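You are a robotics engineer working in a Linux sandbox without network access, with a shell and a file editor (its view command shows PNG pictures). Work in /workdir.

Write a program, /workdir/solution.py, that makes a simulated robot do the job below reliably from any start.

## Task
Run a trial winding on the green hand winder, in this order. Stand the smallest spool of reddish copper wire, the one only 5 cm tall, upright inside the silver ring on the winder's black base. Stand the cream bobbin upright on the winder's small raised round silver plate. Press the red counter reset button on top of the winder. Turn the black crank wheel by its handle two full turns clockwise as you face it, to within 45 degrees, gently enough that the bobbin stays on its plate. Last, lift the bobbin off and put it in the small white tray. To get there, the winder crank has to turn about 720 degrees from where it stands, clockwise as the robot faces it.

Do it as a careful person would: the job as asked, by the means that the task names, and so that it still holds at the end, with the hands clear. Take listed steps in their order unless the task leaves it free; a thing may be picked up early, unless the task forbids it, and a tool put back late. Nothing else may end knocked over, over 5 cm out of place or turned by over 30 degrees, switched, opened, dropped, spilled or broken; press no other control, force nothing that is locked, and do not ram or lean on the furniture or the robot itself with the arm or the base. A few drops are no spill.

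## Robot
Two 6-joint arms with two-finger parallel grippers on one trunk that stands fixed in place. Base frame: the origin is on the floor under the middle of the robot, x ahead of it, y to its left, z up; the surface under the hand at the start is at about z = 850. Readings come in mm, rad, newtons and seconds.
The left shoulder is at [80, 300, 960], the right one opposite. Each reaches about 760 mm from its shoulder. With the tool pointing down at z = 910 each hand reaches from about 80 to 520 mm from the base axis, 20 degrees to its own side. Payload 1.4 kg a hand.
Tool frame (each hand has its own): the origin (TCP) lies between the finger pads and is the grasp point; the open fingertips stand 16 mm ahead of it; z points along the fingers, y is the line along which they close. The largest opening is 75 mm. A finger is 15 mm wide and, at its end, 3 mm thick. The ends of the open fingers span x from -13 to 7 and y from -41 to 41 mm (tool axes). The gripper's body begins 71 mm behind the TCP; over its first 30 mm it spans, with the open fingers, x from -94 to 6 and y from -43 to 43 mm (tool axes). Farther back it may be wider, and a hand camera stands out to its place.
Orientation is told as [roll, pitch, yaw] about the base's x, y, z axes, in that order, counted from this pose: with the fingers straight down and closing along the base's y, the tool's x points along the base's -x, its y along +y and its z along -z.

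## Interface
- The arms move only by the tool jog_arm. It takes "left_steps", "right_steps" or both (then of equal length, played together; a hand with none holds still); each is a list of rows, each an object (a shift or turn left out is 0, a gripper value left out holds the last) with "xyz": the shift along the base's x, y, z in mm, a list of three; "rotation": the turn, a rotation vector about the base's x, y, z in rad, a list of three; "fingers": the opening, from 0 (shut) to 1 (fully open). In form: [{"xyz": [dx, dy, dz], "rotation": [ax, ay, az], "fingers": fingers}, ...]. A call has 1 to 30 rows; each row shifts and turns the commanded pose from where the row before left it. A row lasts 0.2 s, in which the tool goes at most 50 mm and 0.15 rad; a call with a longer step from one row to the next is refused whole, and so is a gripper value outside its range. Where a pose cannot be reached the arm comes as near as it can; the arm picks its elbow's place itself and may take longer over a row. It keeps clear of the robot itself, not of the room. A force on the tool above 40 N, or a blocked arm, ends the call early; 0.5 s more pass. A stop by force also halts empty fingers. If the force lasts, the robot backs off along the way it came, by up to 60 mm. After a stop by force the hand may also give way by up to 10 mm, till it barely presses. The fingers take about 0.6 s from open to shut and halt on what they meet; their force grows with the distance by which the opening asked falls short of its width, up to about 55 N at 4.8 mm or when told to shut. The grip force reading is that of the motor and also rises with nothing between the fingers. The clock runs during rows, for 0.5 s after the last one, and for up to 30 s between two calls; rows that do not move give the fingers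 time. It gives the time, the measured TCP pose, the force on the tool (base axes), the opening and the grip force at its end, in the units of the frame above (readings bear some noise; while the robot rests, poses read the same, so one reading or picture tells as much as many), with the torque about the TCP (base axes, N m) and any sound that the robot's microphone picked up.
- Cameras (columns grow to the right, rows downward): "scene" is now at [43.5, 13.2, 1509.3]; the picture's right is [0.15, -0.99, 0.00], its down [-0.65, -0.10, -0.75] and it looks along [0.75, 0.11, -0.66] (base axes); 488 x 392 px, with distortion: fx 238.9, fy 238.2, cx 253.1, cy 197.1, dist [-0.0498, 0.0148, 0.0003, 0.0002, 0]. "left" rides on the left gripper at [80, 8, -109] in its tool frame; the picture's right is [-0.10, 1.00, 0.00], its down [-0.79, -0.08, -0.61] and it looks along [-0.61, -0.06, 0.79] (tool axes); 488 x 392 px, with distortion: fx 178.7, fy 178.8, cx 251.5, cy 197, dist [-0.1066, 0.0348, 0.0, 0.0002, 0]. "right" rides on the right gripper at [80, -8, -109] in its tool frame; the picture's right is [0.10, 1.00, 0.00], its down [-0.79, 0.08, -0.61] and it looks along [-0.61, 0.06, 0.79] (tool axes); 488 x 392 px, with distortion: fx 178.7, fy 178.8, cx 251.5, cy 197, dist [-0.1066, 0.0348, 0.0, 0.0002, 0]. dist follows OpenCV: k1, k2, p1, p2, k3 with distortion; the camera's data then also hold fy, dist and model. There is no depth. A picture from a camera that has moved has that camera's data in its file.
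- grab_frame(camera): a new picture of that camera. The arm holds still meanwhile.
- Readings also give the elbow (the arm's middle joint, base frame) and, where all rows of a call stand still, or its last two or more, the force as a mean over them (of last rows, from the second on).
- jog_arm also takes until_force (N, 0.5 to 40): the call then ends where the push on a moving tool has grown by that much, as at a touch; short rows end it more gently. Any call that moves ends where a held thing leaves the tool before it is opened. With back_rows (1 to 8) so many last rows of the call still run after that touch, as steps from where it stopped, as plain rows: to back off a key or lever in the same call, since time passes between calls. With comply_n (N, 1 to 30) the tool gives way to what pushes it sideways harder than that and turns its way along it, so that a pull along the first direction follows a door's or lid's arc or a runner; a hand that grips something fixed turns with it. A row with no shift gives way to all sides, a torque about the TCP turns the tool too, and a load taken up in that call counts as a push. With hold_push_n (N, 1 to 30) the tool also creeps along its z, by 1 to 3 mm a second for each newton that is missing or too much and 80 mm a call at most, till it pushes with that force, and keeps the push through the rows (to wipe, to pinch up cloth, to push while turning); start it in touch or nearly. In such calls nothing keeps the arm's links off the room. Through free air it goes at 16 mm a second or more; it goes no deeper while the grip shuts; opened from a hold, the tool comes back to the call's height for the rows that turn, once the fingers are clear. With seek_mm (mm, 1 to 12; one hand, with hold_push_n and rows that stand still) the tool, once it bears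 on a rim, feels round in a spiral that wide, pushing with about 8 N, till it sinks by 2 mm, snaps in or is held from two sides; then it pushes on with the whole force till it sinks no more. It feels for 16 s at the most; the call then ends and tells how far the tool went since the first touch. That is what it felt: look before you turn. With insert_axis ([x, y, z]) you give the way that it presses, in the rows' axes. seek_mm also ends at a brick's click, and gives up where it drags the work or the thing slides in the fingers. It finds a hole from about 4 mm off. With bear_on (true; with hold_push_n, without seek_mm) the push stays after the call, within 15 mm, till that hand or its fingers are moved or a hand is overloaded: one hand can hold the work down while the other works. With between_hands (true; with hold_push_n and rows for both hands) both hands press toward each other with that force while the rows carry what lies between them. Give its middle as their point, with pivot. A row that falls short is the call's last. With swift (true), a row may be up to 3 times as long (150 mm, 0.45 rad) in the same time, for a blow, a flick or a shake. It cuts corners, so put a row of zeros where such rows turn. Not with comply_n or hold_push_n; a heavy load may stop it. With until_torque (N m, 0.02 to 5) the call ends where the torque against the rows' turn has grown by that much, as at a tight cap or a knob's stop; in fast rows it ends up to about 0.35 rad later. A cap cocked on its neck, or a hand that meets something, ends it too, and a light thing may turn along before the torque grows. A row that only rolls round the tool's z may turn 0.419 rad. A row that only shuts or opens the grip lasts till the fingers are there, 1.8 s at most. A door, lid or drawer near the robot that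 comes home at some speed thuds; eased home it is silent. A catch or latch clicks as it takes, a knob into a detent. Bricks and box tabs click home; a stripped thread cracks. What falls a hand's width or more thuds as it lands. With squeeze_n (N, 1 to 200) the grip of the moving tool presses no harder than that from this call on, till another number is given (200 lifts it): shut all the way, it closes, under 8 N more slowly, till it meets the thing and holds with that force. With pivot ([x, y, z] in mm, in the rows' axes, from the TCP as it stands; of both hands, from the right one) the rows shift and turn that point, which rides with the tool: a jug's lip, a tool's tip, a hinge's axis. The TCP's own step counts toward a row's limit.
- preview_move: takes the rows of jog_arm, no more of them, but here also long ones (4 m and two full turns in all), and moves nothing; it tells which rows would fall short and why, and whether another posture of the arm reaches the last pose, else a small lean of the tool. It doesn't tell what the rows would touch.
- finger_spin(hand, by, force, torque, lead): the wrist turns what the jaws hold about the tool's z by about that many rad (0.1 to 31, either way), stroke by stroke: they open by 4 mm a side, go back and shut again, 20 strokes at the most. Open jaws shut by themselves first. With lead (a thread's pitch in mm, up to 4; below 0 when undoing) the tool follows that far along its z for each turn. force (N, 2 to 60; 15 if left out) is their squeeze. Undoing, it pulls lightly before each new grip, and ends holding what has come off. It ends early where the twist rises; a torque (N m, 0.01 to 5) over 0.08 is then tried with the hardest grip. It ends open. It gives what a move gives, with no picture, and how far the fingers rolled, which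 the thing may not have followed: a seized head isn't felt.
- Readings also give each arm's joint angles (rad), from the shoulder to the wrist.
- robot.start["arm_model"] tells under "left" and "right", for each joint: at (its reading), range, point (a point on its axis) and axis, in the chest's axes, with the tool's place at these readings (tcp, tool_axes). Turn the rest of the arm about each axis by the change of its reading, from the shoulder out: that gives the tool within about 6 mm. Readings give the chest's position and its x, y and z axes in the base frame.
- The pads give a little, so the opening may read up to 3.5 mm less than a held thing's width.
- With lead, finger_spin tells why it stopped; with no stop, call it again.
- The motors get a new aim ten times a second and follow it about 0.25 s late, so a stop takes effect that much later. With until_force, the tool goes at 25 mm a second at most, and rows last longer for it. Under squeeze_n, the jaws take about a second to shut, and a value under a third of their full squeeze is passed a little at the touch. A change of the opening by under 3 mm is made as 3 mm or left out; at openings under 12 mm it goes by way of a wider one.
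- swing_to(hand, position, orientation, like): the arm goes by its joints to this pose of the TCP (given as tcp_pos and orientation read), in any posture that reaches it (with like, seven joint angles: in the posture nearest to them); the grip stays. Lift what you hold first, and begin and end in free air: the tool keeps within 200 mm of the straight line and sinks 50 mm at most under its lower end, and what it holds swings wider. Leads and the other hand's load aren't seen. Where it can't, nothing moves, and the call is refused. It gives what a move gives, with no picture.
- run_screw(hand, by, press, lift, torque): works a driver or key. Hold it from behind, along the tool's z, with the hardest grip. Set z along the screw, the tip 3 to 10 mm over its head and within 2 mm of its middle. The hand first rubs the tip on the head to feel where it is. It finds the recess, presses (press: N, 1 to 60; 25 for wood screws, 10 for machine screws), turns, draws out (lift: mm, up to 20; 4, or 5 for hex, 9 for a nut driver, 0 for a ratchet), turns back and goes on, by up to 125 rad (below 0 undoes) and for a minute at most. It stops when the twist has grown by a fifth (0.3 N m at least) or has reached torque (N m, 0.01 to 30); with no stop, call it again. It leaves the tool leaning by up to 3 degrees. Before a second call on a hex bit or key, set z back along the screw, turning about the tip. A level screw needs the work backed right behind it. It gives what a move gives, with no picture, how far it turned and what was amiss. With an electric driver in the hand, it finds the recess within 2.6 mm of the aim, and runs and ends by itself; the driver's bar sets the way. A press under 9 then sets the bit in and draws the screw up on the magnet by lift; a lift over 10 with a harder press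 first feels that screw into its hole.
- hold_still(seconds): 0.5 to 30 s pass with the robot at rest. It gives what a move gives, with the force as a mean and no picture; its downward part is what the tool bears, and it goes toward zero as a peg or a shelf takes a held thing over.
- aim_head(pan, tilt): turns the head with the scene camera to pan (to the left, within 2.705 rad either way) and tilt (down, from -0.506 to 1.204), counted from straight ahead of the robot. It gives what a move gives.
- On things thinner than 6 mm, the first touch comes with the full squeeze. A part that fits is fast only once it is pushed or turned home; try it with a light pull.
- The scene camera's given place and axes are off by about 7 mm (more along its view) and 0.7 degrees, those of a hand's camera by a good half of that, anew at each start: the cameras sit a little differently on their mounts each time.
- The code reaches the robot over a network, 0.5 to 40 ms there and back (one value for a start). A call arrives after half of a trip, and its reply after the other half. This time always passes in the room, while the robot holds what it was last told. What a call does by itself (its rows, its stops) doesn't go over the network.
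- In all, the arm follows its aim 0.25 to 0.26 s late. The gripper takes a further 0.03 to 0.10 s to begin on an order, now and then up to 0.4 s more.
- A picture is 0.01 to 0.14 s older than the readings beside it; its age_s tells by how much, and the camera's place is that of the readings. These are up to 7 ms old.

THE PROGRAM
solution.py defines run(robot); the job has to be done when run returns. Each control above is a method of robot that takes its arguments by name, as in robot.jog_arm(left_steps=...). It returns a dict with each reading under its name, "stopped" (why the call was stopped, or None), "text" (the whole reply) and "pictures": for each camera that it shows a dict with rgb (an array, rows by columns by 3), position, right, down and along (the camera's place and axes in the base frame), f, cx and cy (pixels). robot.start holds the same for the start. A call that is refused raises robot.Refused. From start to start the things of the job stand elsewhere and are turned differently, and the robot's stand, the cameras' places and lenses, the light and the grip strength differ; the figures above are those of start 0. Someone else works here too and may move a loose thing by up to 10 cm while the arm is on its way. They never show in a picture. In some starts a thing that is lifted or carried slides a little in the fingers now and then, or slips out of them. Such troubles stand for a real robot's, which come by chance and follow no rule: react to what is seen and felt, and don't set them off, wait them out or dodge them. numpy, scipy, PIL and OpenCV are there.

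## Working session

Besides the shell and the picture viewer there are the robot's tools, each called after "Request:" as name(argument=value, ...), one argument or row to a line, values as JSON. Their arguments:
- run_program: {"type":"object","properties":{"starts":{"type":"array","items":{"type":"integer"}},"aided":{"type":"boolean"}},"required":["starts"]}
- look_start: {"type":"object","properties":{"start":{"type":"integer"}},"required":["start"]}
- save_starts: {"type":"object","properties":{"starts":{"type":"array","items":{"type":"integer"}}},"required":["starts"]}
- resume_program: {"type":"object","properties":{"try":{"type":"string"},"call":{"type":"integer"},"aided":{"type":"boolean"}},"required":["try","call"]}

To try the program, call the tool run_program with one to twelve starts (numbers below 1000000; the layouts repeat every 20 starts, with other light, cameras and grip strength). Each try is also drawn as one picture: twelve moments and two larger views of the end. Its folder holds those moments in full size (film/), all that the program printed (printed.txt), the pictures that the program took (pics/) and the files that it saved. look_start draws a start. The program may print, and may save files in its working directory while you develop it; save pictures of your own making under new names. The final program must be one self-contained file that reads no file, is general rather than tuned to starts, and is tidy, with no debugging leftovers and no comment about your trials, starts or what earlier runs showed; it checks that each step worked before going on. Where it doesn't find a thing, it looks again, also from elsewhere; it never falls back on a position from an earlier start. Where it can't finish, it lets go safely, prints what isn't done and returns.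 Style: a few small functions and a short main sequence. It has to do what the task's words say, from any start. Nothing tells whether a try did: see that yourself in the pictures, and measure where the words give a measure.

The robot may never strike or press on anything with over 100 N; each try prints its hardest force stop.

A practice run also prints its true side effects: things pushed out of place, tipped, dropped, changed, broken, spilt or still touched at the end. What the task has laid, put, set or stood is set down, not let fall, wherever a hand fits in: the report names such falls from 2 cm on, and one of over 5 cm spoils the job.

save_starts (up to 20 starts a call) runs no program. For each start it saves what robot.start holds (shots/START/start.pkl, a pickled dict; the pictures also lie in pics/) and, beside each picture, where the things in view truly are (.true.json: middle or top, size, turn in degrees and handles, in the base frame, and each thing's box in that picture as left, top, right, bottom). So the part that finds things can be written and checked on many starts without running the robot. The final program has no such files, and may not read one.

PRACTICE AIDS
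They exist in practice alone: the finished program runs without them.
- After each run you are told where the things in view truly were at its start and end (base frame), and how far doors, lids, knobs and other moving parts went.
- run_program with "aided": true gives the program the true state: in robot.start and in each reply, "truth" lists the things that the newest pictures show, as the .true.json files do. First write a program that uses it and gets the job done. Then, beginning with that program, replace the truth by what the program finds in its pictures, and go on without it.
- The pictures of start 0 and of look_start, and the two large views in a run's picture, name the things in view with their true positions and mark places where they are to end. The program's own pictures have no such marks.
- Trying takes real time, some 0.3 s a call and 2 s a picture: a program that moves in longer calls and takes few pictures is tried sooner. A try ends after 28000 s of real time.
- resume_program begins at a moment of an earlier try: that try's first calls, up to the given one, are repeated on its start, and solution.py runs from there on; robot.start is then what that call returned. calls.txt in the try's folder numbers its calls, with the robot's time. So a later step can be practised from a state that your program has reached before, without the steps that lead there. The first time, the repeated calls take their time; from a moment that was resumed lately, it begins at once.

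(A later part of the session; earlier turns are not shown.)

```bash
cd /workdir; ls; ls dev src src_bak4; cat dev/build.sh; diff -r src src_bak4; wc -l dev/clean_037.py solution.py
```

```text
__pycache__
dev
pics
runs
shots
solution.py
src
src_bak1
src_bak2
src_bak3
src_bak4
start0
dev:
P.pkl
a.png
an3.py
an4.py
b.png
ba.py
base.py
btn.py
build.sh
c1.py
c2.py
c3.py
c4.py
cal.py
cam.py
clean_037.py
cv.py
dbg.py
e1.py
e10.py
e11.py
e2.py
e3.py
e4.py
e5.py
e6.py
e7.py
e8.py
e9.py
el.py
flip.py
h1.py
hd.py
hv.py
kin.py
knock.py
ld.py
lib.py
ly.py
m0.png
m1.png
m1.py
m2.png
m2.py
m3.png
mod0.py
mont.py
r1.py
refine.py
sheet.py
show.py
slides.py
sp.py
sub.py
t1.py
t10.py
t2.py
t3.py
t4.py
t5.py
t6.py
t7.py
t8.py
t9.py
tab.py
tr1.py
tr2.py
tr3.py
tr4.py
tr5.py
tw.py
unused.py
v1.py
v2.py
v3.py
v4.py
v5.py
v6.py
v7.py
v8.py
v9.py
w1.py
wrong.py
z.png
zoom.py

src:
10_head.py
20_models.py
30_view.py
40_find.py
50_arm.py
60_plan.py
70_cell.py
75_carry.py
80_winder.py
90_main.py

src_bak4:
10_head.py
20_models.py
30_view.py
40_find.py
50_arm.py
60_plan.py
70_cell.py
75_carry.py
80_winder.py
90_main.py
#!/bin/bash
cd /workdir; cat src/[1-9]*.py "$@" > solution.py; python3 -m py_compile solution.py && wc -l solution.py
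diff -r src/60_plan.py src_bak4/60_plan.py
47,54d46
< def halfway(arm, goal, place):
<     """A pose at place, turned as with the joints halfway to goal: the shortest turn may pass a joint's limit."""
<     joints = arm.nearest(goal)
<     if joints is None:
<         raise Trouble(f"the {arm.side} hand can't reach {goal[:3, 3].round()}")
<     return pose(place, turn_of(arm.chain((arm.joints + joints) / 2 + arm.bias)[0]))
< 
< 
60,61c52,53
<     ways = itertools.product([0, 10, 20, 30, *range(40, 301, 20)], (0, 40, 90), (0, 40, 90, 140), (0, 2000))
<     for cost, rise, first, second, detour in sorted((way[0] + sum(way), *way) for way in ways):
---
>     ways = itertools.product([0, 10, 20, 30, *range(40, 301, 20)], (0, 40, 90), (0, 40, 90, 140))
>     for cost, rise, first, second in sorted((2 * rise + a + b, rise, a, b) for rise, a, b in ways):
66,67d57
<         if detour:
<             corners.insert(1, halfway(arm, goal, (corners[0] + corners[1])[:3, 3] / 2))
85,86c75,76
<     if room < 25 and arm.calibrated and np.linalg.norm((goal - corners[-2])[:3, 3]) > 30:
<         arm.move(*corners[:-1])
---
>     if room < 25 and arm.calibrated and np.linalg.norm((goal - corners[1])[:3, 3]) > 30:
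>         arm.move(*corners[:2])
88c78
<         corners = corners[-2:]
---
>         corners = corners[1:]
  1470 dev/clean_037.py
  1617 solution.py
  3087 total
```

```bash
cd /workdir; cat src/10_head.py src/50_arm.py src/60_plan.py
```

```text
"""Run a trial winding on the green hand winder.

Things are found by fitting the outlines of simple solid models to the pictures. The head camera
gives the layout; a hand's own camera guides each grasp and set-down, because the arms' readings
are a few degrees off. Lengths are in mm, poses are 4 x 4 matrices in the base frame.
"""
import itertools

import cv2
import numpy as np
from scipy.ndimage import gaussian_filter1d, map_coordinates
from scipy.spatial import ConvexHull
from scipy.spatial.transform import Rotation

X, Y, Z = np.eye(3)
BENCH = 850.0


# ---------------------------------------------------------------- poses

def pose(place=(0, 0, 0), turn=(0, 0, 0)):
    """The pose with this place and this rotation vector (degrees)."""
    result = np.eye(4)
    result[:3, :3] = Rotation.from_rotvec(np.radians(np.asarray(turn, float))).as_matrix()
    result[:3, 3] = place
    return result


def apply(frame, points):
    return np.asarray(points, float) @ frame[:3, :3].T + frame[:3, 3]


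def inverse(frame):
    return np.linalg.inv(frame)


def turn_of(frame):
    return np.degrees(Rotation.from_matrix(frame[:3, :3]).as_rotvec())


def heading(vector):
    """Degrees from x to the vector, as seen from above."""
    return np.degrees(np.arctan2(vector[1], vector[0]))


def unit(vectors):
    return vectors / np.maximum(np.linalg.norm(vectors, axis=-1, keepdims=True), 1e-9)


# ---------------------------------------------------------------- arms

FULL_GAP, EMPTY_GAP = 75.0, 25.0
FINGERTIPS = np.array([(7.5, -38.5, 15.5), (7.5, 38.5, 15.5)])
PINCH = {"spool": np.array([-10, 0, -4]), "bobbin": np.array([-7, 0, -1])}   # where the pads meet a flange
FINGERS_DOWN = pose(turn=180 * Y)
TURNING = [0, 1, 3, 4, 5, 6]
JOINT_PLAY = np.array([3, 11, 8, 7, 3, 2]) / 1000       # rad by which a moving joint trails its aim
JOINT_GIVE = np.array([0, 9, 18, 72, 72, 72]) / 1e6     # rad by which a joint yields to 1 N mm
JOINT_PACE = np.array([6, 5, 6, 10, 10, 14]) / 100      # rad a row; faster joints trail more
JOINT_DOUBT = np.radians([0.5, 0.5, 0.7, 2.0, 2.0, 2.0])  # likely error of a joint's reading


class Trouble(Exception):
    """A step did not go as it should."""


def aimed(place, yaw, tilt):
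    """A tool pose with level jaws whose fingers lean by tilt from straight down toward yaw."""
    return pose(place, yaw * Z) @ pose(turn=-tilt * Y) @ FINGERS_DOWN


def between(start, end, step):
    """Poses from start (left out) to end, at most step mm and a matching turn apart."""
    shift, turn = (end - start)[:3, 3], turn_of(end @ inverse(start))
    count = int(max(np.linalg.norm(shift) / step, np.linalg.norm(turn) / (0.2 * step))) + 1
    return [pose(start[:3, 3] + share * shift, share * turn) @ pose(turn=turn_of(start))
            for share in np.arange(1, count + 1) / count]


def difference(frame, origin):
    """Shift (mm) and rotation vector (rad) from origin to frame."""
    return np.r_[(frame - origin)[:3, 3], np.radians(turn_of(frame @ inverse(origin)))]


def stepped(frame, step):
    """The pose after a shift (mm) and a turn (rad) about its own origin."""
    result = pose(turn=np.degrees(step[3:])) @ frame
    result[:3, 3] = frame[:3, 3] + step[:3]
    return result


class Arm:
    """One arm. Its poses are true ones: the readings, corrected by what its camera has seen."""

    def __init__(self, robot, side):
        self.robot, self.side = robot, side
        self.outward = 1 if side == "left" else -1
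        model, chest = robot.start["arm_model"][side], pose(robot.start["chest position"])
        chest[:3, :3] = np.array(robot.start["chest axes"]).T
        self.zero, self.limits = np.array(model["at"])[TURNING], np.array(model["range"])[TURNING]
        self.points = apply(chest, model["point"])[TURNING]
        self.axes = unit(np.array(model["axis"])[TURNING] @ chest[:3, :3].T)
        self.home = pose(apply(chest, model["tcp"]))
        self.home[:3, :3] = Rotation.from_matrix(chest[:3, :3] @ np.array(model["tool_axes"]).T).as_matrix()
        self.bias, self.offset, self.trend = np.zeros(6), np.zeros(3), np.zeros(6)
        self.mount, self.load, self.calibrated, self.clicked, self.bumps = None, None, False, False, 0
        self.read(robot.start)
        self.command = self.reading

    def chain(self, joints):
        """The tool's pose, and a point and the direction of each joint's axis."""
        frame, points, axes = np.eye(4), [], []
        for point, axis, turn in zip(self.points, self.axes, joints - self.zero):
            points.append(apply(frame, point))
            axes.append(frame[:3, :3] @ axis)
            swing = np.eye(4)
            swing[:3, :3] = cv2.Rodrigues(axis * turn)[0]
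            swing[:3, 3] = point - swing[:3, :3] @ point
            frame = frame @ swing
        return frame @ self.home, np.array(points), np.array(axes)

    def invert(self, target, joints):
        """Joint angles near the given ones for a pose of the chain, or None."""
        stretched = 0
        for _ in range(25):
            frame, points, axes = self.chain(joints)
            error = difference(target, frame) * [1, 1, 1, 200, 200, 200]
            if np.abs(error).max() < 0.02:
                return joints
            slope = np.c_[np.cross(axes, frame[:3, 3] - points), 200 * axes]
            change = np.linalg.solve(slope @ slope.T + 4 * np.eye(6), slope @ error)
            joints = joints + change / max(1.0, np.abs(change).max() / 0.4)
            stretched += joints[2] < 0.3
            joints[2] = max(joints[2], 0.3)
            if stretched > 3:
                break
        return None

    def solve(self, target):
        """The joint readings at which the tool is truly at target, and the angle (rad) that they have to spare."""
        yaw = self.outward * np.radians(self.bearing(target[:3, 3]))
        joints = self.invert(pose(-self.offset) @ target, np.array([-yaw, 0.6, 1.4, 0, np.pi / 2, 0]))
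        if joints is None:
            return None, -np.inf
        joints = joints - self.bias
        room = np.minimum(joints - self.limits[:, 0], self.limits[:, 1] - joints)
        return joints, min(3 * (room.min() - 0.02), joints[2] - 0.45, 2.7 - joints[2])

    def nearest(self, target):
        """Joint readings for target, or for a pose some mm short of it if that keeps the elbow bent; else None."""
        for short in range(0, 21, 2):
            joints, spare = self.solve(pose(short * unit(self.points[0] - target[:3, 3])) @ target)
            if spare > -0.1 and joints[2] > 0.55:
                return joints
        return None

    def bearing(self, place):
        """Yaw in degrees from the shoulder to a place."""
        return heading(place - self.points[0])

    def read(self, reply):
        read = {key[len(self.side) + 1:]: value for key, value in reply.items() if key.startswith(self.side)}
        self.reading = pose(read["tcp_pos"], np.degrees(Rotation.from_euler("xyz", read["orientation"]).as_rotvec()))
        self.reading = self.reading @ FINGERS_DOWN
        self.gap = read["finger_gap"]
        self.clicked |= "click" in str(reply.get("heard"))
        joints = np.array(read["joint angles"])[TURNING]
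        exact = self.invert(self.reading, joints)
        self.joints = joints if exact is None else exact
        return reply

    @property
    def tool(self):
        return pose(self.offset) @ self.chain(self.joints + self.bias)[0]

    @property
    def lead(self):
        """How far the commanded pose lies beyond the one reached: the soft arm pushes in proportion."""
        return difference(self.command, self.reading)

    @property
    def weight(self):
        return WEIGHTS[self.load[0]] if self.load else 0.0

    def bearing_up(self, joints):
        """The joint angles to command so that the load's weight pulls the arm down to the given ones."""
        tool, points, axes = self.chain(joints)
        return joints + JOINT_GIVE * (np.cross(tool[:3, 3] - points, self.weight * Z) * axes).sum(1)

    @property
    def sag(self):
        """The lead that it takes to carry the load."""
        return difference(self.chain(self.bearing_up(self.joints))[0], self.reading)

    def jog(self, steps, **options):
        """Send steps (shift and turn), a row each; gives why the call stopped early, or None."""
        for first in range(0, len(steps), 30):
            rows = [{"xyz": step[:3].tolist(), "rotation": step[3:].tolist()} for step in steps[first:first + 30]]
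            reply = self.read(self.robot.jog_arm(**{self.side + "_steps": rows}, **options))
            stopped = reply["stopped"] or ("a pose was out of reach" if "out of reach" in reply["text"] else None)
            if stopped:
                self.command, self.trend = self.reading, np.zeros(6)
                return stopped
            for step in steps[first:first + 30]:
                self.command = stepped(self.command, step)
        return None

    def relax(self, lead):
        """Stop pushing: take the command back till it leads the hand by no more than it did in free air."""
        path = [self.command] + between(self.command, stepped(self.reading, lead), 15)
        self.jog([difference(b, a) for a, b in zip(path, path[1:])])

    def follow(self, path, **options):
        """Go through the poses, a row each. A joint that turns back is first given its play."""
        mark, before, steps = self.joints, self.joints, []
        last = self.chain(self.bearing_up(self.joints) + self.trend * JOINT_PLAY)[0]
        for target in path:
            joints = self.nearest(target)
            if joints is None:
                raise Trouble(f"the {self.side} hand can't reach {target[:3, 3].round()}")
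            moved = np.abs(joints - mark) > JOINT_PLAY / 3
            self.trend, mark = np.where(moved, np.sign(joints - mark), self.trend), np.where(moved, joints, mark)
            aim = self.chain(self.bearing_up(joints) + self.trend * JOINT_PLAY)[0]
            step = difference(aim, last)
            count = 1 + int(max(np.linalg.norm(step[:3]) / 48, np.linalg.norm(step[3:]) / 0.14,
                                *np.abs(joints - before) / JOINT_PACE))
            steps += [step / count] * count
            last, before = aim, joints
        return self.jog(steps, **options)

    def move(self, *targets, step=20):
        """Go straight from pose to pose. A stop is trouble, unless a load's sag was taken for a block at the end."""
        ends = (self.tool,) + targets
        stopped = self.follow([frame for a, b in zip(ends, targets) for frame in between(a, b, step)])
        short = np.linalg.norm((targets[-1] - self.tool)[:3, 3])
        if stopped and not ("blocked" in stopped and short < 2 * self.sag[2]):
            self.bumps += "left the tool" not in stopped
            raise Trouble(stopped)

    def settle(self, target, across, up, step=6):
        """Move to target, and take out what the joints' friction leaves till the hand is within so many mm."""
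        for _ in range(5):
            if (np.abs(difference(target, self.tool)) < [across, across, up] + [0.025 + across / 100] * 3).all():
                return
            self.move(target, step=step)
        if np.linalg.norm((target - self.tool)[:2, 3]) > across + 4:
            raise Trouble(f"the {self.side} hand doesn't get to {target[:3, 3].round()}")

    def grip(self, gap, **options):
        self.read(self.robot.jog_arm(**{self.side + "_steps": [{"fingers": min(gap / FULL_GAP, 1.0)}]}, **options))

    def links(self):
        """The arm as it hides things from the head camera."""
        _, points, _ = self.chain(self.joints)
        spine = [points[1], points[2], points[3], apply(self.tool, (-44, 0, -75))]
        return [([rod("hidden", a, b, 55, 8) for a, b in zip(spine, spine[1:])], np.eye(4)),
                ([rod("hidden", (0, 0, -118), (100, 0, -112), 22, 8)], self.tool)] + self.in_view()

    def in_view(self):
        """The hand and its load, as they hide things from its own camera."""
        held = [(MODELS[self.load[0]], self.tool @ self.load[1])] if self.load else []
        return [(hand_model(self.gap), self.tool)] + held

    def picture(self):
        self.read(self.robot.hold_still(seconds=0.5))
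        view = View(self.robot.grab_frame(camera=self.side)["pictures"][self.side])
        if self.mount is None:
            self.mount = inverse(self.reading) @ view.pose
        view.pose = self.tool @ self.mount
        return view

    def look(self, layout, search=14, doubt=0.6):
        """Take a picture and correct the tool's pose by where the winder shows in it."""
        view = self.picture()
        view.learn(bodies(layout) + self.in_view())
        _, points, axes = self.chain(self.joints + self.bias)
        joints = np.c_[np.cross(points + self.offset, axes), axes]
        free = doubt * np.vstack([JOINT_DOUBT[:, None] * joints, np.diag([8, 8, 4, 0, 0, 0])[:3]])
        motion, view.score, length = fit(view, bodies(layout, "winder"),
                                         bodies(layout, but=["winder"]) + self.in_view(), free, search)
        if view.score < 0.25 or length < 150:
            view.score = 0.0
            return view
        true = inverse(motion) @ self.tool
        for _ in range(2):
            error = difference(true, self.tool)
            amounts = np.linalg.pinv(free.T) @ np.r_[error[:3] - np.cross(error[3:], true[:3, 3]), error[3:]]
            self.bias += doubt * JOINT_DOUBT * amounts[:6]
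            self.offset += doubt * np.array([8, 8, 4]) * amounts[6:]
        view.pose = self.tool @ self.mount
        return view

    def check_mount(self):
        """Set the camera's place on the hand by the open fingertips; tells whether they showed against the wall."""
        view = self.picture()
        view.pose = self.mount
        rays = view.rays([fingertip(view, guess) for guess in view.project(FINGERTIPS)])
        across = np.eye(3) - rays[:, :, None] * rays[:, None, :]
        eye = np.linalg.solve(across.sum(0), np.einsum("nij,nj->i", across, FINGERTIPS))
        miss = np.einsum("nij,nj->ni", across, FINGERTIPS - eye)
        if np.linalg.norm(eye - view.eye) > 25 or np.linalg.norm(miss) > 2:
            return False
        self.mount = pose(eye - view.eye) @ self.mount
        return True


def fingertip(view, guess):
    """The pixel of the dark finger's point near guess; the fingers point up in a hand's picture."""
    column, row = np.round(guess).astype(int) - [14, 16]
    patch = cv2.resize(view.image[row:row + 33, column:column + 29, 0], None, fx=4, fy=4)
    dark = patch < (np.percentile(patch, 3) + np.median(patch[:24])) / 2
    labels = cv2.connectedComponents(dark.astype(np.uint8))[1]
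    rows, columns = np.nonzero(labels == np.bincount(labels[-1][dark[-1]], minlength=1).argmax())
    return (np.array([columns[rows < rows.min() + 6].mean(), rows.min()]) + 0.5) / 4 - 0.5 + [column, row]


# ---------------------------------------------------------------- planning

def hand_balls(arm, gap, load):
    """Balls (x, y, z, radius) that fill the hand, its camera and its load, in the tool frame."""
    finger = [(5, 2, 13, 3), (-10, 2, 10, 3), (3, 4, -8, 5), (-18, 4, -8, 5), (2, 7, -28, 8), (-30, 7, -30, 8),
              (2, 13, -52, 12), (3, 15, -68, 13), (-50, 12, -54, 12), (-84, 13, -65, 13)]
    balls = [(x, side * (y + gap / 2), z, r) for x, y, z, r in finger for side in (-1, 1)]
    balls += [(x, y, -86, 16) for x in (-80, -40, -2) for y in (-30, 0, 30)]
    balls += [(-44, 0, -130, 32), (-44, 0, -170, 34), (-85, 0, -160, 36), (-44, 0, -240, 42)]
    balls += [(x, 0, -118, 9) for x in (0, 20, 40, 60)] + [(83, 8 * arm.outward, -112, 18)]
    if load:
        name, grasp = load
        rim = [(24 * np.cos(a), 24 * np.sin(a), z) for a in np.arange(12) * np.pi / 6 for z in (3, HEIGHTS[name] - 3)]
        balls += [(*point, 4) for point in apply(grasp, rim)]
    return np.array(balls, float)


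def clearances(arm, tools, obstacles, gap, load=None):
    """For each tool pose, the least room between the hand and the obstacles."""
    balls = hand_balls(arm, gap, load)
    centres = np.array([apply(tool, balls[:, :3]) for tool in tools])
    room = centres[..., 2] - BENCH
    for parts, frame in obstacles:
        local = apply(inverse(frame), centres)
        for part in parts:
            room = np.minimum(room, part.distance(local))
    return (room - balls[:, 3]).min(1)


def backed(tool, up, back):
    """The pose raised, and drawn back level from where the fingers point."""
    return pose(up * Z - back * unit(np.cross(tool[:3, 1], Z))) @ tool


def above(tool, height):
    """The pose raised; beyond the first 15 mm it is also drawn back, which saves reach."""
    return backed(tool, height, max(0, height - 15) / 2)


def way_out(tool):
    """The poses by which the open fingers leave a thing: first up, then up and back."""
    return [above(tool, 15), above(tool, 35), pose(55 * Z - 50 * tool[:3, 2] * [1, 1, 0]) @ tool]


def halfway(arm, goal, place):
    """A pose at place, turned as with the joints halfway to goal: the shortest turn may pass a joint's limit."""
    joints = arm.nearest(goal)
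    if joints is None:
        raise Trouble(f"the {arm.side} hand can't reach {goal[:3, 3].round()}")
    return pose(place, turn_of(arm.chain((arm.joints + joints) / 2 + arm.bias)[0]))


def plan_way(arm, layout, goal, margin):
    """The corners of a short, low way to goal that keeps the margin as well as it can, and the room at goal."""
    start, obstacles = arm.tool, bodies(layout)
    ends = clearances(arm, [start, goal], obstacles, arm.gap, arm.load)
    lowest, bound, best = min(start[2, 3], goal[2, 3]), np.inf, None
    ways = itertools.product([0, 10, 20, 30, *range(40, 301, 20)], (0, 40, 90), (0, 40, 90, 140), (0, 2000))
    for cost, rise, first, second, detour in sorted((way[0] + sum(way), *way) for way in ways):
        if cost >= bound:
            break
        corners = [backed(end, max(0, lowest + rise - end[2, 3]), back)
                   for end, back in ((start, first), (goal, second))] + [goal]
        if detour:
            corners.insert(1, halfway(arm, goal, (corners[0] + corners[1])[:3, 3] / 2))
        path = [frame for a, b in zip([start] + corners, corners) for frame in between(a, b, 20)]
        places = np.array([frame[:3, 3] for frame in path])
        wanted = np.min([room - 2 + 0.3 * np.linalg.norm(places - end[:3, 3], axis=1)
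                         for room, end in zip(ends, (start, goal))], axis=0)
        room = clearances(arm, path, obstacles, arm.gap, arm.load)
        cost += np.sum(np.maximum(np.minimum(wanted, margin) - room, 0) ** 2)
        if (cost < bound and (room > np.minimum(wanted, 6)).all()
                and all(arm.solve(frame)[1] > 0 for frame in corners + path[::2])):
            bound, best = cost, corners
    if best is None:
        raise Trouble(f"the {arm.side} hand finds no free way to {goal[:3, 3].round()}")
    return best, ends[1]


def travel(arm, layout, goal, margin=30):
    """Go to goal round everything; before a narrow place, correct the hand's pose by a look."""
    corners, room = plan_way(arm, layout, goal, margin + 15 * arm.bumps)
    if room < 25 and arm.calibrated and np.linalg.norm((goal - corners[-2])[:3, 3]) > 30:
        arm.move(*corners[:-1])
        arm.look(layout)
        corners = corners[-2:]
    arm.move(*corners)


def feasible(arm, tools, obstacles, margin, gap=FULL_GAP, spare=0.3):
    """Whether the empty hand is clear of the obstacles, and within easy reach, at all these poses."""
    return (clearances(arm, tools, obstacles, gap).min() > margin
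            and all(arm.solve(tool)[1] > spare for tool in tools))


def strain(arm, tool, obstacles, bound):
    """The cost of coming down to a pose, which grows as room and reach get scarce; infinite beyond bound."""
    tools = [tool] + way_out(tool)
    room = clearances(arm, tools, obstacles, FULL_GAP).min()
    cost = 3 * max(0, 9 - room)
    if room < 3 or cost >= bound:
        return np.inf
    spare = min(arm.solve(tool)[1] for tool in tools)
    cost += 60 * max(0, 0.3 - spare)
    return cost if spare > 0.05 and cost < bound else np.inf


def turns(arm, place, widest):
    """Yaws from which a hand might come at a place, the most natural first."""
    return [arm.bearing(place) + turn for turn in sorted(range(-widest, widest + 1, 8), key=abs)]


def grasp_poses(arm, name, frame, tilt):
    """Tool poses that pinch the rim of the flange that is, or is to become, the upper one."""
    centre, axis, top = middle(name, frame), frame[:3, 2], (HEIGHTS[name] / 2 - 2.5) * Z
    if lean(frame) < 45:
        ways = [(np.degrees(np.cross(Z, axis)), yaw, tilt) for yaw in turns(arm, centre, 72)]
    else:
        ways = [(90 * unit(np.cross(Z, end)), heading(way * end) + roll, way * tilt)
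                for roll, way, end in itertools.product((0, -14, 14), (1, -1), (axis, -axis))]
    return [pose(centre, turn) @ aimed(top, yaw, tilt) @ pose(-PINCH[name]) for turn, yaw, tilt in ways]


def standing(name, tool, frame):
    """The thing's pose in the tool frame, with its axis toward the flange in the fingers."""
    grasp = inverse(tool) @ frame
    flipped = grasp @ pose(HEIGHTS[name] * Z, 180 * X)
    return max(grasp, flipped, key=lambda way: np.linalg.norm(way[:3, 3]))


def set_down_pose(grasp, spot, yaw, tilt):
    """The tool pose at which the load's rim touches down so that it settles with its middle on spot."""
    tool = aimed((0, 0, 0), yaw, tilt)
    load = tool @ grasp
    down = unit(load[:3, 2] * load[2, 2] - Z)
    return pose(spot - load[:3, 3] - FLANGE_RADIUS * (down - unit(down * [1, 1, 0]))) @ tool


def plan_set_down(arm, layout, name, grasp, spots, bound):
    """The easiest set-down, best upright and on the first spot: its cost, and (lean, spot, yaw, tilt) or None."""
    level, best = 90 - np.degrees(np.arctan2(-grasp[2, 2], -grasp[0, 2])), None
    for spot, extra in itertools.product(range(len(spots)), sorted(range(-33, 34, 3), key=abs)):
        for rank, yaw in enumerate(turns(arm, spots[spot], 56 if level > 10 else 104)):
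            cost = abs(extra) + rank / 3 + 6 * bool(spot)
            if cost < bound:
                tool = set_down_pose(grasp, spots[spot], yaw, level + extra)
                cost += strain(arm, tool, bodies(layout, but=[name]), bound - cost)
            if cost < bound:
                bound, best = cost, (abs(extra), spot, yaw, level + extra)
    return bound, best


def plan_grasp(arm, layout, name, spots, bound):
    """The easiest grasp from which a thing can be set down on one of the spots: its cost, and the pose or None."""
    best = None
    for tilt in sorted(range(22, 119, 3), key=lambda tilt: abs(tilt - 61)):
        cheapest, grasp = bound, None
        for rank, tool in enumerate(grasp_poses(arm, name, layout[name], tilt)):
            cost = rank / 3 + strain(arm, tool, bodies(layout, but=[name]), cheapest - rank / 3)
            if cost < cheapest:
                cheapest, grasp = cost, tool
        if grasp is not None:
            cost, plan = plan_set_down(arm, layout, name, standing(name, grasp, layout[name]), spots, bound - cheapest)
            if plan:
                bound, best = cheapest + cost, grasp
    return bound, best
```

```bash
cd /workdir; cat src/70_cell.py src/75_carry.py
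```

```text
# ---------------------------------------------------------------- looking round

SEEN = 0.3      # the share of an outline that counts as seeing a thing
FOUND = {"spool": 0.3, "bobbin": 0.45, "tray": 0.45}     # the same, where it might be anywhere
GAZES = [(-0.1, 0.85), (0.3, 0.7), (-0.5, 0.75), (0.0, 1.1)]     # the head's pan and tilt
CLOSE_VIEWS = [(50, 105, 38), (90, 115, 56), (85, 90, 68), (110, 85, 78), (20, 190, 25)]    # back, up, tilt


def rest_pose(arm):
    return aimed((330, 490 * arm.outward, 1020), 35 * arm.outward, 20)


def is_parked(arm):
    return np.linalg.norm((rest_pose(arm) - arm.tool)[:3, 3]) < 50


class Cell:
    """The robot, and where it last saw the things on the bench."""

    def __init__(self, robot):
        self.robot, self.layout = robot, {}
        self.arms = [Arm(robot, "right"), Arm(robot, "left")]
        self.placed, self.unsure, self.done = set(), set(), set()
        self.crank, self.crank_end = 0.0, None

    def holder(self, name):
        return next((arm for arm in self.arms if arm.load and arm.load[0] == name), None)

    def park(self, arm):
        """Take a hand aside, out of the other's way and of the head camera's view."""
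        if is_parked(arm):
            return
        if self.layout:
            travel(arm, self.layout, rest_pose(arm), margin=40)
        else:
            arm.move(pose(100 * Z) @ arm.tool, rest_pose(arm))

    def ready(self, arm):
        """Make room for an arm and, at its first use, measure its errors in front of the winder."""
        for other in self.arms:
            if other is not arm:
                self.park(other)
        for place in ((-200, -130 + 110 * arm.outward, 225), (-240, -130 + 170 * arm.outward, 260),
                      (-170, -130 + 60 * arm.outward, 240)):
            if not arm.calibrated:
                spot, aim = apply(self.layout["winder"], [place, (60, -140, 0)])
                yaw = (heading(aim - spot) + arm.bearing(spot)) / 2
                travel(arm, self.layout, aimed(spot + 40 * Z, yaw, 74), margin=45)
                if arm.check_mount():
                    arm.move(aimed(spot, yaw, 58))
                    arm.look(self.layout, search=44, doubt=1.5)
                    arm.calibrated = arm.look(self.layout).score > SEEN
        if not arm.calibrated:
            raise Trouble(f"the {arm.side} hand's camera doesn't find its fingertips and the winder")

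    def head_view(self, gaze):
        """A head picture whose pose is corrected by the winder; None if that doesn't show."""
        self.robot.aim_head(pan=gaze[0], tilt=gaze[1])
        self.robot.hold_still(seconds=0.5)
        view = View(self.robot.grab_frame(camera="scene")["pictures"]["scene"])
        if not self.layout:
            frame = find_winder(view)
            if frame is None:
                return None
            self.layout.update(winder=frame, bench=frame, handle=frame, button=frame)
        view.hiding = [body for arm in self.arms for body in arm.links()]
        view.learn(bodies(self.layout) + view.hiding)
        motion, score, _ = fit(view, bodies(self.layout, "winder"), bodies(self.layout, but=["winder"]) + view.hiding,
                               freedoms(view.eye, 6, 0.7), 6)
        view.pose = inverse(motion) @ view.pose
        return view if score > 0.25 else None

    def hand_view(self, arm):
        view = arm.look(self.layout)
        view.hiding = arm.in_view()
        return view

    def close_views(self, name):
        """Views by the hands' cameras of the place where a thing was last seen."""
        centre = middle(name, self.layout[name])
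        for (back, up, tilt), arm in itertools.product(CLOSE_VIEWS, self.arms):
            tools = [backed(aimed(centre, yaw, tilt), up, back) for yaw in turns(arm, centre, 24)]
            tool = next((tool for tool in tools if feasible(arm, [tool], bodies(self.layout), 25, spare=0.2)), None)
            if tool is not None and not arm.load:
                self.ready(arm)
                travel(arm, self.layout, tool, margin=40)
                yield self.hand_view(arm)

    def views(self, names):
        """Views in which to look for things: the head's in several directions, then the hands'."""
        for gaze in GAZES:
            yield self.head_view(gaze)
        for name in names & set(self.layout):
            yield from self.close_views(name)
        for arm, shift in itertools.product(self.arms if self.layout else [], (0, 200)):
            self.ready(arm)
            spot = np.array([400, (300 - shift) * arm.outward, 1120])
            travel(arm, self.layout, aimed(spot, arm.bearing(spot), 15))
            yield self.hand_view(arm)

    def locate(self, view, name, within):
        """Look for a loose thing where it was, then within a distance of there; tells whether it shows."""
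        known, score = self.layout.get(name), 0.0
        if known is not None:
            frame, score = confirm(view, self.layout, name, known)
        if score < FOUND[name] + 0.1:
            frame, score = find(view, self.layout, name, within)
        if score < FOUND[name]:
            return False
        if known is None or np.linalg.norm(middle(name, frame) - middle(name, known)) > 12:
            self.layout[name] = frame
            if lean(frame) > 45:
                self.unsure.add(name)
        return True

    def survey(self):
        """With the hands out of the way, find the loose things that are neither held nor seen to be placed."""
        missing = {name for name in HEIGHTS if name not in self.placed and not self.holder(name)}
        for arm in self.arms:
            self.park(arm)
        for within in (300, np.inf):
            for view in self.views(missing):
                missing -= {name for name in HEIGHTS if name in missing and view and self.locate(view, name, within)}
                if not missing:
                    return
        raise Trouble("can't find the " + (" and the ".join(sorted(missing)) if self.layout else "winder"))

    def glance(self):
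        """Note loose things that have been moved, as far as the arms let the head camera see them."""
        view = self.head_view(GAZES[0])
        for name in HEIGHTS:
            if view and name not in self.placed and in_sight(view, self.layout, name):
                self.locate(view, name, 150)

    def inspect(self, name):
        """Settle from close by where a thing is, and whether it stands, leans or lies."""
        for view in self.close_views(name):
            frame, score = find(view, self.layout, name, 100)
            leaning, loose, length = refit(view, self.layout, name, frame, view.hiding, 8, 12, 14)
            if loose > score + 0.07 and length > 60:
                frame, score = leaning, loose
            if score > max(FOUND[name], 0.4):
                self.layout[name] = frame
                self.unsure.discard(name)
                return
        raise Trouble(f"can't see how the {name} stands")

    def see(self, arm, name):
        """Measure a thing with the hand's camera; gives its shift from where it was thought to be."""
        view = self.hand_view(arm)
        frame, score, length = refit(view, self.layout, name, self.layout[name], view.hiding, (9, 9, 5), (2, 2, 6), 14)
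        if score < SEEN or length < 60:
            self.placed.discard(name)
            self.unsure.add(name)
            self.locate(view, name, 150)
            raise Trouble(f"the {name} is not where it was")
        shift, self.layout[name] = middle(name, frame) - middle(name, self.layout[name]), frame
        return shift

    def see_load(self, arm):
        """Measure how the load sits in the fingers: it may have slid, or swung about the pads."""
        name, grasp = arm.load
        view, best = arm.look(self.layout), SEEN
        if arm.gap < EMPTY_GAP:
            raise Trouble(f"the {name} has slipped out")
        for swing, drop in itertools.product((0, -30, 30, -60, 60), (0, 10, 20)):
            if best < 0.45:
                guess = pose(-drop * Z) @ arm.tool @ pose(PINCH[name], swing * Y) @ pose(-PINCH[name]) @ grasp
                frame, score, _ = refit(view, self.layout, name, guess, arm.in_view()[:1], 7, 14, 14)
                if score > best + 0.1 * bool(swing or drop):
                    best, arm.load = score, (name, inverse(arm.tool) @ frame)


# ---------------------------------------------------------------- carrying

SQUEEZE = {"spool": 30, "bobbin": 12}
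SLACK = {"ring": 9, "plate": 1.5, "tray": 5, "bench": 9}    # mm by which a load may be off as it goes down


def seats(layout, name, where):
    """Spots for the middle of a thing's underside, the best first; on the bench, a free one in easy reach."""
    if where == "tray":
        return apply(layout["tray"], [TRAY_FLOOR * Z])
    if where == "plate":
        return apply(layout["winder"], [PLATE])
    if where == "ring":
        return apply(layout["winder"], RING + [(0, 0, 0), (-10, 0, 0), (-5, 11, 0), (-5, -11, 0)])
    spots = np.array([(x, y, BENCH) for x in (430, 470, 510) for y in range(-320, 161, 40)], float)
    room = np.min([part.distance(apply(inverse(frame), spots + 20 * Z))
                   for parts, frame in bodies(layout, but=[name, "bench"]) for part in parts], axis=0)
    return spots[[np.argmax(np.minimum(room, 110) - 0.1 * np.abs(spots[:, 1] + 60))]]


def is_seated(layout, name, where):
    if where == "tray":
        return (np.abs(apply(inverse(layout["tray"]), middle(name, layout[name]))) < [50, 35, 45]).all()
    offset = middle(name, layout[name]) - seats(layout, name, where)[0] - HEIGHTS[name] / 2 * Z
    return lean(layout[name]) < 4 and np.linalg.norm(offset[:2]) < (22 if where == "ring" else 8) and abs(offset[2]) < 5


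def choose_grasp(cell, name, where):
    """The better hand and its grasp, for the seat or else for a halt on the bench; easy ones come first."""
    goals = [where] if is_seated(cell.layout, name, "bench") else [where, "bench"]
    for bound, goal in itertools.product((50, 150), goals):
        best = None
        for arm in cell.arms:
            effort = 4 * (not arm.calibrated) + min(5 * arm.bumps, 15)
            cost, tool = plan_grasp(arm, cell.layout, name, seats(cell.layout, name, goal), bound - effort)
            if tool is not None:
                bound, best = cost + effort, (arm, tool)
        if best:
            return best
    raise Trouble(f"no hand can take the {name}")


def approach(cell, name, where):
    """Bring a hand near a thing, till all is seen to stay put; gives the arm and its grasp."""
    layout = cell.layout
    for _ in range(5):
        if name in cell.unsure:
            cell.inspect(name)
        arm, tool = choose_grasp(cell, name, where)
        calibrated, before = arm.calibrated, dict(layout)
        cell.ready(arm)
        if calibrated:
            travel(arm, layout, way_out(tool)[-1])
            cell.glance()
            if all(layout[thing] is before[thing] for thing in before):
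                return arm, tool
    raise Trouble(f"the things round the {name} don't stay put")


def pick(cell, name, where):
    """Take a thing by the rim of its upper flange and lift it; gives the arm that holds it."""
    arm, tool = approach(cell, name, where)
    for height in (22, 0, 0):
        shift = cell.see(arm, name)
        if np.linalg.norm(shift) > 20:
            raise Trouble(f"the {name} has moved")
        tool = pose(shift) @ tool
        arm.settle(above(tool, height), 2.5, 4)
    arm.grip(0, squeeze_n=SQUEEZE[name])
    if not 45 < arm.gap < 60:
        raise Trouble(f"the fingers missed the {name}")
    arm.load = name, standing(name, arm.tool, cell.layout.pop(name))
    tool = arm.tool
    arm.jog([arm.sag / 4] * 4)
    arm.settle(above(tool, 35), 15, 15, step=8)
    return arm


def bring(cell, arm, where):
    """Carry the load till it hangs just over its seat, or over the bench if this hold can't reach that.

    Gives the seat, and the tool pose at which the load touches down on it.
    """
    layout, name, plan = cell.layout, arm.load[0], None
    cell.see_load(arm)
    for height in (35, 15, 12):
        if plan is None or abs(lean(arm.tool @ arm.load[1]) - plan[0]) > 8:
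            _, plan = plan_set_down(arm, layout, name, arm.load[1], seats(layout, name, where), np.inf)
        if plan is None and where == "bench":
            raise Trouble(f"the {name} can't be set down from this hold")
        if plan is None:
            return bring(cell, arm, "bench")
        tool = above(set_down_pose(arm.load[1], seats(layout, name, where)[plan[1]], *plan[2:]), height)
        if height > 20:
            travel(arm, layout, tool)
            if where == "tray":
                cell.see(arm, "tray")
        else:
            arm.settle(tool, SLACK[where], 5 + 1.5 * SLACK[where])
        cell.see_load(arm)
    spot = seats(layout, name, where)[plan[1]]
    return spot, set_down_pose(arm.load[1], spot, *plan[2:])


def set_down(cell, arm, where):
    """Lower the load on its seat till it rests, let it go, draw the hand away and see how it stands."""
    spot, tool = bring(cell, arm, where)
    name, free = arm.load[0], arm.lead
    for _ in range(3):
        arm.move(pose(-4 * Z) @ tool, step=3)
        if (arm.tool - tool)[2, 3] < 2:
            break
    arm.relax(free - arm.sag / 2)
    arm.grip(arm.gap + 9)
    arm.load, cell.layout[name] = None, pose(spot)
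    arm.grip(FULL_GAP)
    arm.move(*way_out(arm.tool), step=8)
    cell.see(arm, name)


def deliver(cell, name, where):
    """See to it that a thing stands on its seat."""
    for moves_left in (3, 2, 1, 0):
        if name in cell.unsure:
            cell.inspect(name)
        if not cell.holder(name) and is_seated(cell.layout, name, where):
            cell.placed.add(name)
            return
        if moves_left:
            cell.placed.discard(name)
            set_down(cell, cell.holder(name) or pick(cell, name, where), where)
    raise Trouble(f"the {name} doesn't come to stand on the {where}")
```

```bash
cd /workdir; cat src/80_winder.py src/90_main.py; cat dev/flip.py dev/wrong.py
```

```text
# ---------------------------------------------------------------- button and crank

def plan_press(cell):
    """The arm and the pose, as steep as it can reach, at which its shut fingertips touch the button."""
    top = apply(cell.layout["winder"], BUTTON)
    for tilt, arm in itertools.product(range(45, 86, 5), cell.arms[::-1]):
        for yaw in turns(arm, top, 16):
            tool = aimed(top, yaw, tilt) @ pose(-FINGERTIPS.mean(0))
            if feasible(arm, [tool, pose(30 * Z) @ tool], bodies(cell.layout, but=["button"]), 6, gap=0, spare=0.5):
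                return arm, tool
    raise Trouble("no hand reaches the button")


def press_button(cell):
    """Push on the button with the shut fingertips, harder step by step, till it has clicked and is home."""
    arm, tool = plan_press(cell)
    cell.ready(arm)
    arm.grip(0, squeeze_n=20)
    travel(arm, cell.layout, pose(30 * Z) @ tool)
    for height in (12, 10):
        arm.look(cell.layout)
        arm.settle(pose(height * Z) @ tool, 1.5, 6)
    free, arm.clicked, beyond = arm.lead, False, 0
    for _ in range(17):
        beyond += arm.clicked
        stopped = arm.follow(between(arm.tool, pose(-16 * Z) @ tool, 4))
        arm.look(cell.layout)
        slid = np.linalg.norm((arm.tool - tool)[:3, 3] - 4 * tool[:3, 2]) > 10
        if stopped or slid or beyond == 3:
            break
    arm.relax(free)
    if arm.clicked:
        cell.done.add("press")
    arm.move(pose(30 * Z) @ tool, step=8)
    arm.grip(FULL_GAP)
    if "press" not in cell.done:
        raise Trouble("the button didn't click")


STROKE = 60     # degrees that the crank turns in one hold, the hand rolling along with its fixed handle
GRIP_DEPTH = -83


def handle_point(layout, angle):
    """Where the handle is held when the crank stands angle degrees clockwise from three o'clock."""
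    return apply(layout["winder"], HUB + apply(pose(turn=angle * X), (GRIP_DEPTH, -CRANK_RADIUS, 0)))


def crank_pose(layout, angle, roll, tilt):
    turn = pose(turn=turn_of(layout["winder"]))
    return pose(handle_point(layout, angle)) @ turn @ pose(turn=roll * X) @ aimed(-3 * Z, 0, tilt)


def set_crank(layout, angle):
    layout["handle"] = layout["winder"] @ pose(HUB) @ pose(turn=angle * X) @ pose(-HUB)


def nearest_angle(angle, near):
    return near + (angle - near + 180) % 360 - 180


def plan_crank(cell):
    """The arm, its tilt and its roll in mid stroke, with which it can follow the whole circle."""
    obstacles = bodies(cell.layout, but=["handle"])
    for margin, arm, tilt, roll in itertools.product((12, 5), cell.arms[::-1], (48, 44, 40, 52, 36), (0, -10, -20)):
        tools = [crank_pose(cell.layout, angle, arm.outward * roll + way * STROKE / 2, tilt)
                 for angle in range(0, 360, 30) for way in (-1, 0, 1)]
        if feasible(arm, tools, obstacles, margin, gap=30):
            return arm, tilt, arm.outward * roll
    raise Trouble("no hand can follow the crank's handle round")


def read_crank(cell):
    """Measure the crank's angle, near the one counted, from beside the wheel."""
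    arm, layout, doubt = cell.arms[0], cell.layout, 180 if cell.crank_end is None else 96
    hub, axis = apply(layout["winder"], HUB), layout["winder"][:3, 0]
    free = np.vstack([0.15 * np.r_[np.cross(hub, axis), axis], freedoms(hub, 1.5, 0)[:3]])
    cell.ready(arm)
    for spot in (((-60, -200, 160), 70, 62), ((-60, -260, 200), 65, 55), ((-90, -190, 190), 45, 55)):
        travel(arm, layout, layout["winder"] @ aimed(*spot))
        view, found = arm.look(layout), []
        for angle in cell.crank + np.arange(-doubt, doubt, 12):
            set_crank(layout, angle)
            motion, score, length = fit(view, bodies(layout, "handle"), bodies(layout, but=["handle"]) + arm.in_view(),
                                        free, reaches=(6, 4, 2, 1.5))
            found.append((score * min(1.0, length / 70), angle + turn_of(motion) @ axis))
        score, angle = max(found)
        rival = max(other for other, turn in found if abs(nearest_angle(turn, angle) - angle) > 40)
        set_crank(layout, cell.crank)
        if score > max(SEEN, rival + 0.08):
            cell.crank = angle
            set_crank(layout, angle)
            return angle
    raise Trouble("can't see the crank's handle")


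def stroke(cell, arm, goal, roll, tilt):
    """Take the handle, turn it to goal with the hand rolling along from roll, and let it go."""
    layout, free = cell.layout, arm.lead
    arm.grip(0, squeeze_n=35)
    if abs(arm.gap - 2 * HANDLE_RADIUS) > 4:
        raise Trouble("the fingers missed the crank's handle")
    tool = arm.tool
    first = min(cell.crank + np.arange(-30, 31), key=lambda guess: (
        ((handle_point(layout, guess) - tool[:3, 3]) @ tool[:3, 1] / 2) ** 2 + ((guess - cell.crank) / 6) ** 2))
    held, cell.crank = apply(inverse(tool), handle_point(layout, first)), first
    for _ in range(4):
        angles = np.linspace(cell.crank, goal, int(abs(goal - cell.crank) / 4) + 2)[1:]
        stopped = arm.follow([crank_pose(layout, angle, roll + np.clip(angle - first, -STROKE, STROKE), tilt)
                              for angle in angles])
        _, y, z = apply(inverse(layout["winder"]) @ arm.tool, held) - HUB
        cell.crank = nearest_angle(np.degrees(np.arctan2(-z, -y)), cell.crank)
        if stopped or abs(goal - cell.crank) < 10:
            break
    set_crank(layout, cell.crank)
    slipped = arm.gap < 2 * HANDLE_RADIUS - 4
    arm.relax(free)
    arm.grip(42)
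    if stopped or slipped or abs(goal - cell.crank) > 30:
        raise Trouble(stopped or "the crank didn't follow the hand")


def wind(cell, end):
    """Turn the crank to the angle end, stroke by stroke."""
    layout = cell.layout
    arm, tilt, roll = plan_crank(cell)
    cell.ready(arm)
    arm.grip(50)
    tool = crank_pose(layout, cell.crank, 0, tilt)
    travel(arm, layout, backed(tool, 50, 20))
    arm.look(layout)
    arm.settle(pose(20 * Z) @ tool, 3, 6)
    arm.look(layout)
    arm.move(tool, step=8)
    while abs(end - cell.crank) > 12:
        turn = (end - cell.crank) / np.ceil(abs(end - cell.crank) / (STROKE + 5))
        arm.settle(crank_pose(layout, cell.crank, roll - turn / 2, tilt), 3, 4, step=15)
        stroke(cell, arm, cell.crank + turn, roll - turn / 2, tilt)
    arm.move(crank_pose(layout, cell.crank, 0, tilt), step=15)
    arm.move(backed(arm.tool, 50, 20), step=10)
    arm.grip(FULL_GAP)


def check_bobbin(cell):
    """See from beside the wheel that the bobbin is still where it was stood."""
    stood = cell.layout["bobbin"]
    if np.linalg.norm(cell.see(cell.arms[0], "bobbin")) > 16:
        raise Trouble("the bobbin has left its plate")
    cell.layout["bobbin"] = stood


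def turn_crank(cell):
    """Two full turns from where the crank first stood; a later call goes on where this one was cut short."""
    angle = read_crank(cell)
    check_bobbin(cell)
    if cell.crank_end is None:
        cell.crank_end = angle + 720
    if abs(cell.crank_end - angle) > 20:
        wind(cell, cell.crank_end)
        if abs(cell.crank_end - read_crank(cell)) > 20:
            raise Trouble(f"the crank is {cell.crank_end - cell.crank:.0f} degrees short of two turns")
        check_bobbin(cell)


# ---------------------------------------------------------------- the job

ATTEMPTS = 12
STEPS = {"spool": "stand the spool in the ring", "plate": "stand the bobbin on the plate",
         "press": "press the reset button", "crank": "turn the crank twice", "tray": "put the bobbin in the tray"}


def free_hands(cell):
    """After a trouble: note a lost load, stop pushing, open a hand that holds none and draw it out of the work."""
    reply = cell.robot.hold_still(seconds=2)
    for arm in cell.arms:
        arm.read(reply)
        if arm.load and arm.gap < EMPTY_GAP:
            name, grasp = arm.load
            arm.load, cell.layout[name] = None, resting(cell.layout, name, middle(name, arm.tool @ grasp), 0, False)
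            cell.unsure.add(name)
        if arm.lead[2] < -15 and not is_parked(arm):
            arm.relax(np.zeros(6))
        if not arm.load and arm.gap < FULL_GAP - 3:
            arm.grip(FULL_GAP)
        if arm.calibrated and clearances(arm, [arm.tool], bodies(cell.layout), arm.gap, arm.load)[0] < 25:
            arm.move(arm.tool, *(tool for tool in way_out(arm.tool) if arm.nearest(tool) is not None), step=8)


def check_spool(cell):
    """Look at the spool once more, from in front of the ring."""
    arm, spot = cell.arms[0], apply(cell.layout["winder"], RING + [-80, 0, 120])
    cell.ready(arm)
    travel(arm, cell.layout, aimed(spot, arm.bearing(spot), 55))
    cell.see(arm, "spool")


def work(cell):
    """Do, in their order, the steps that are still open."""
    cell.survey()
    deliver(cell, "spool", "ring")
    cell.done.add("spool")
    if "crank" not in cell.done:
        deliver(cell, "bobbin", "plate")
        cell.done.add("plate")
        if "press" not in cell.done:
            press_button(cell)
        turn_crank(cell)
        cell.done.add("crank")
    deliver(cell, "bobbin", "tray")
    cell.done.add("tray")
    check_spool(cell)
    deliver(cell, "spool", "ring")


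def let_go(cell):
    """Put down what a hand still holds, and take the hands clear."""
    for arm in cell.arms:
        if arm.load:
            set_down(cell, arm, "bench")
        cell.park(arm)


def persist(cell, action, attempts):
    """Run an action till it ends without trouble; tells whether it did."""
    for attempt in range(attempts):
        try:
            if attempt:
                free_hands(cell)
            action(cell)
            return True
        except Exception as trouble:    # also a refused call: whatever it is, the hands must end safely
            print("Trouble:", trouble)
    return False


def run(robot):
    cell = Cell(robot)
    finished = persist(cell, work, ATTEMPTS)
    persist(cell, let_go, 3)
    if not finished:
        print("Not done:", "; ".join(text for step, text in STEPS.items() if step not in cell.done) or "the last check")
# practice only: lay the spool on its side on the bench, then do the spool step alone
KN={'done':False,'top':None}
def lay(cell):
    g=KN['g']; arm=pick(cell,'spool','ring'); cell.see_load(arm); grasp=arm.load[1]
    spot=seats(cell.layout,'spool','bench')[0]
    for _ in range(3000):
        p=spot+[g.uniform(-30,60),g.uniform(-40,40),0]; yaw=g.uniform(-180,180)
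        T=pose(p+FLANGE_RADIUS*Z+7*Z,yaw*Z)@pose(turn=90*Y)@pose((0,0,-25),g.uniform(-180,180)*Z)@inverse(grasp)
        if T[2,2]<-0.3 and all(arm.solve(t)[1]>0.15 for t in (T,pose(70*Z)@T)) and clearances(arm,[T],bodies(cell.layout),75)[0]>12 and clearances(arm,[pose(30*Z)@T],bodies(cell.layout),55,arm.load)[0]>28:
            try: plan_way(arm,cell.layout,pose(40*Z)@T,30); break
            except Trouble: pass
    travel(arm,cell.layout,pose(40*Z)@T); arm.settle(T,8,6)
    frame=arm.tool@grasp; KN['top']=frame[:3,2]; say('## laid, top toward',heading(KN['top']),middle('spool',frame))
    arm.relax(arm.lead-arm.sag/2); arm.grip(FULL_GAP); arm.load=None
    cell.layout['spool']=resting(cell.layout,'spool',middle('spool',frame),0,False); cell.unsure.add('spool')
    arm.move(pose(70*Z)@arm.tool)
def work(cell):
    cell.survey()
    if not KN['done']:
        KN['done']=True; lay(cell); cell.survey()
    deliver(cell,'spool','ring'); say('## end',tr('spool'))
_run2=run
def run(robot):
    KN['g']=np.random.default_rng(int(robot.start['pictures']['scene']['rgb'].sum())); _run2(robot)
_gp=grasp_poses
def grasp_poses(arm,name,frame,tilt):
    tools=_gp(arm,name,frame,tilt)
    if lean(frame)<45: return tools
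    return [t for t in tools if (apply(t,PINCH[name])-middle(name,frame))@KN['top']<0]
```

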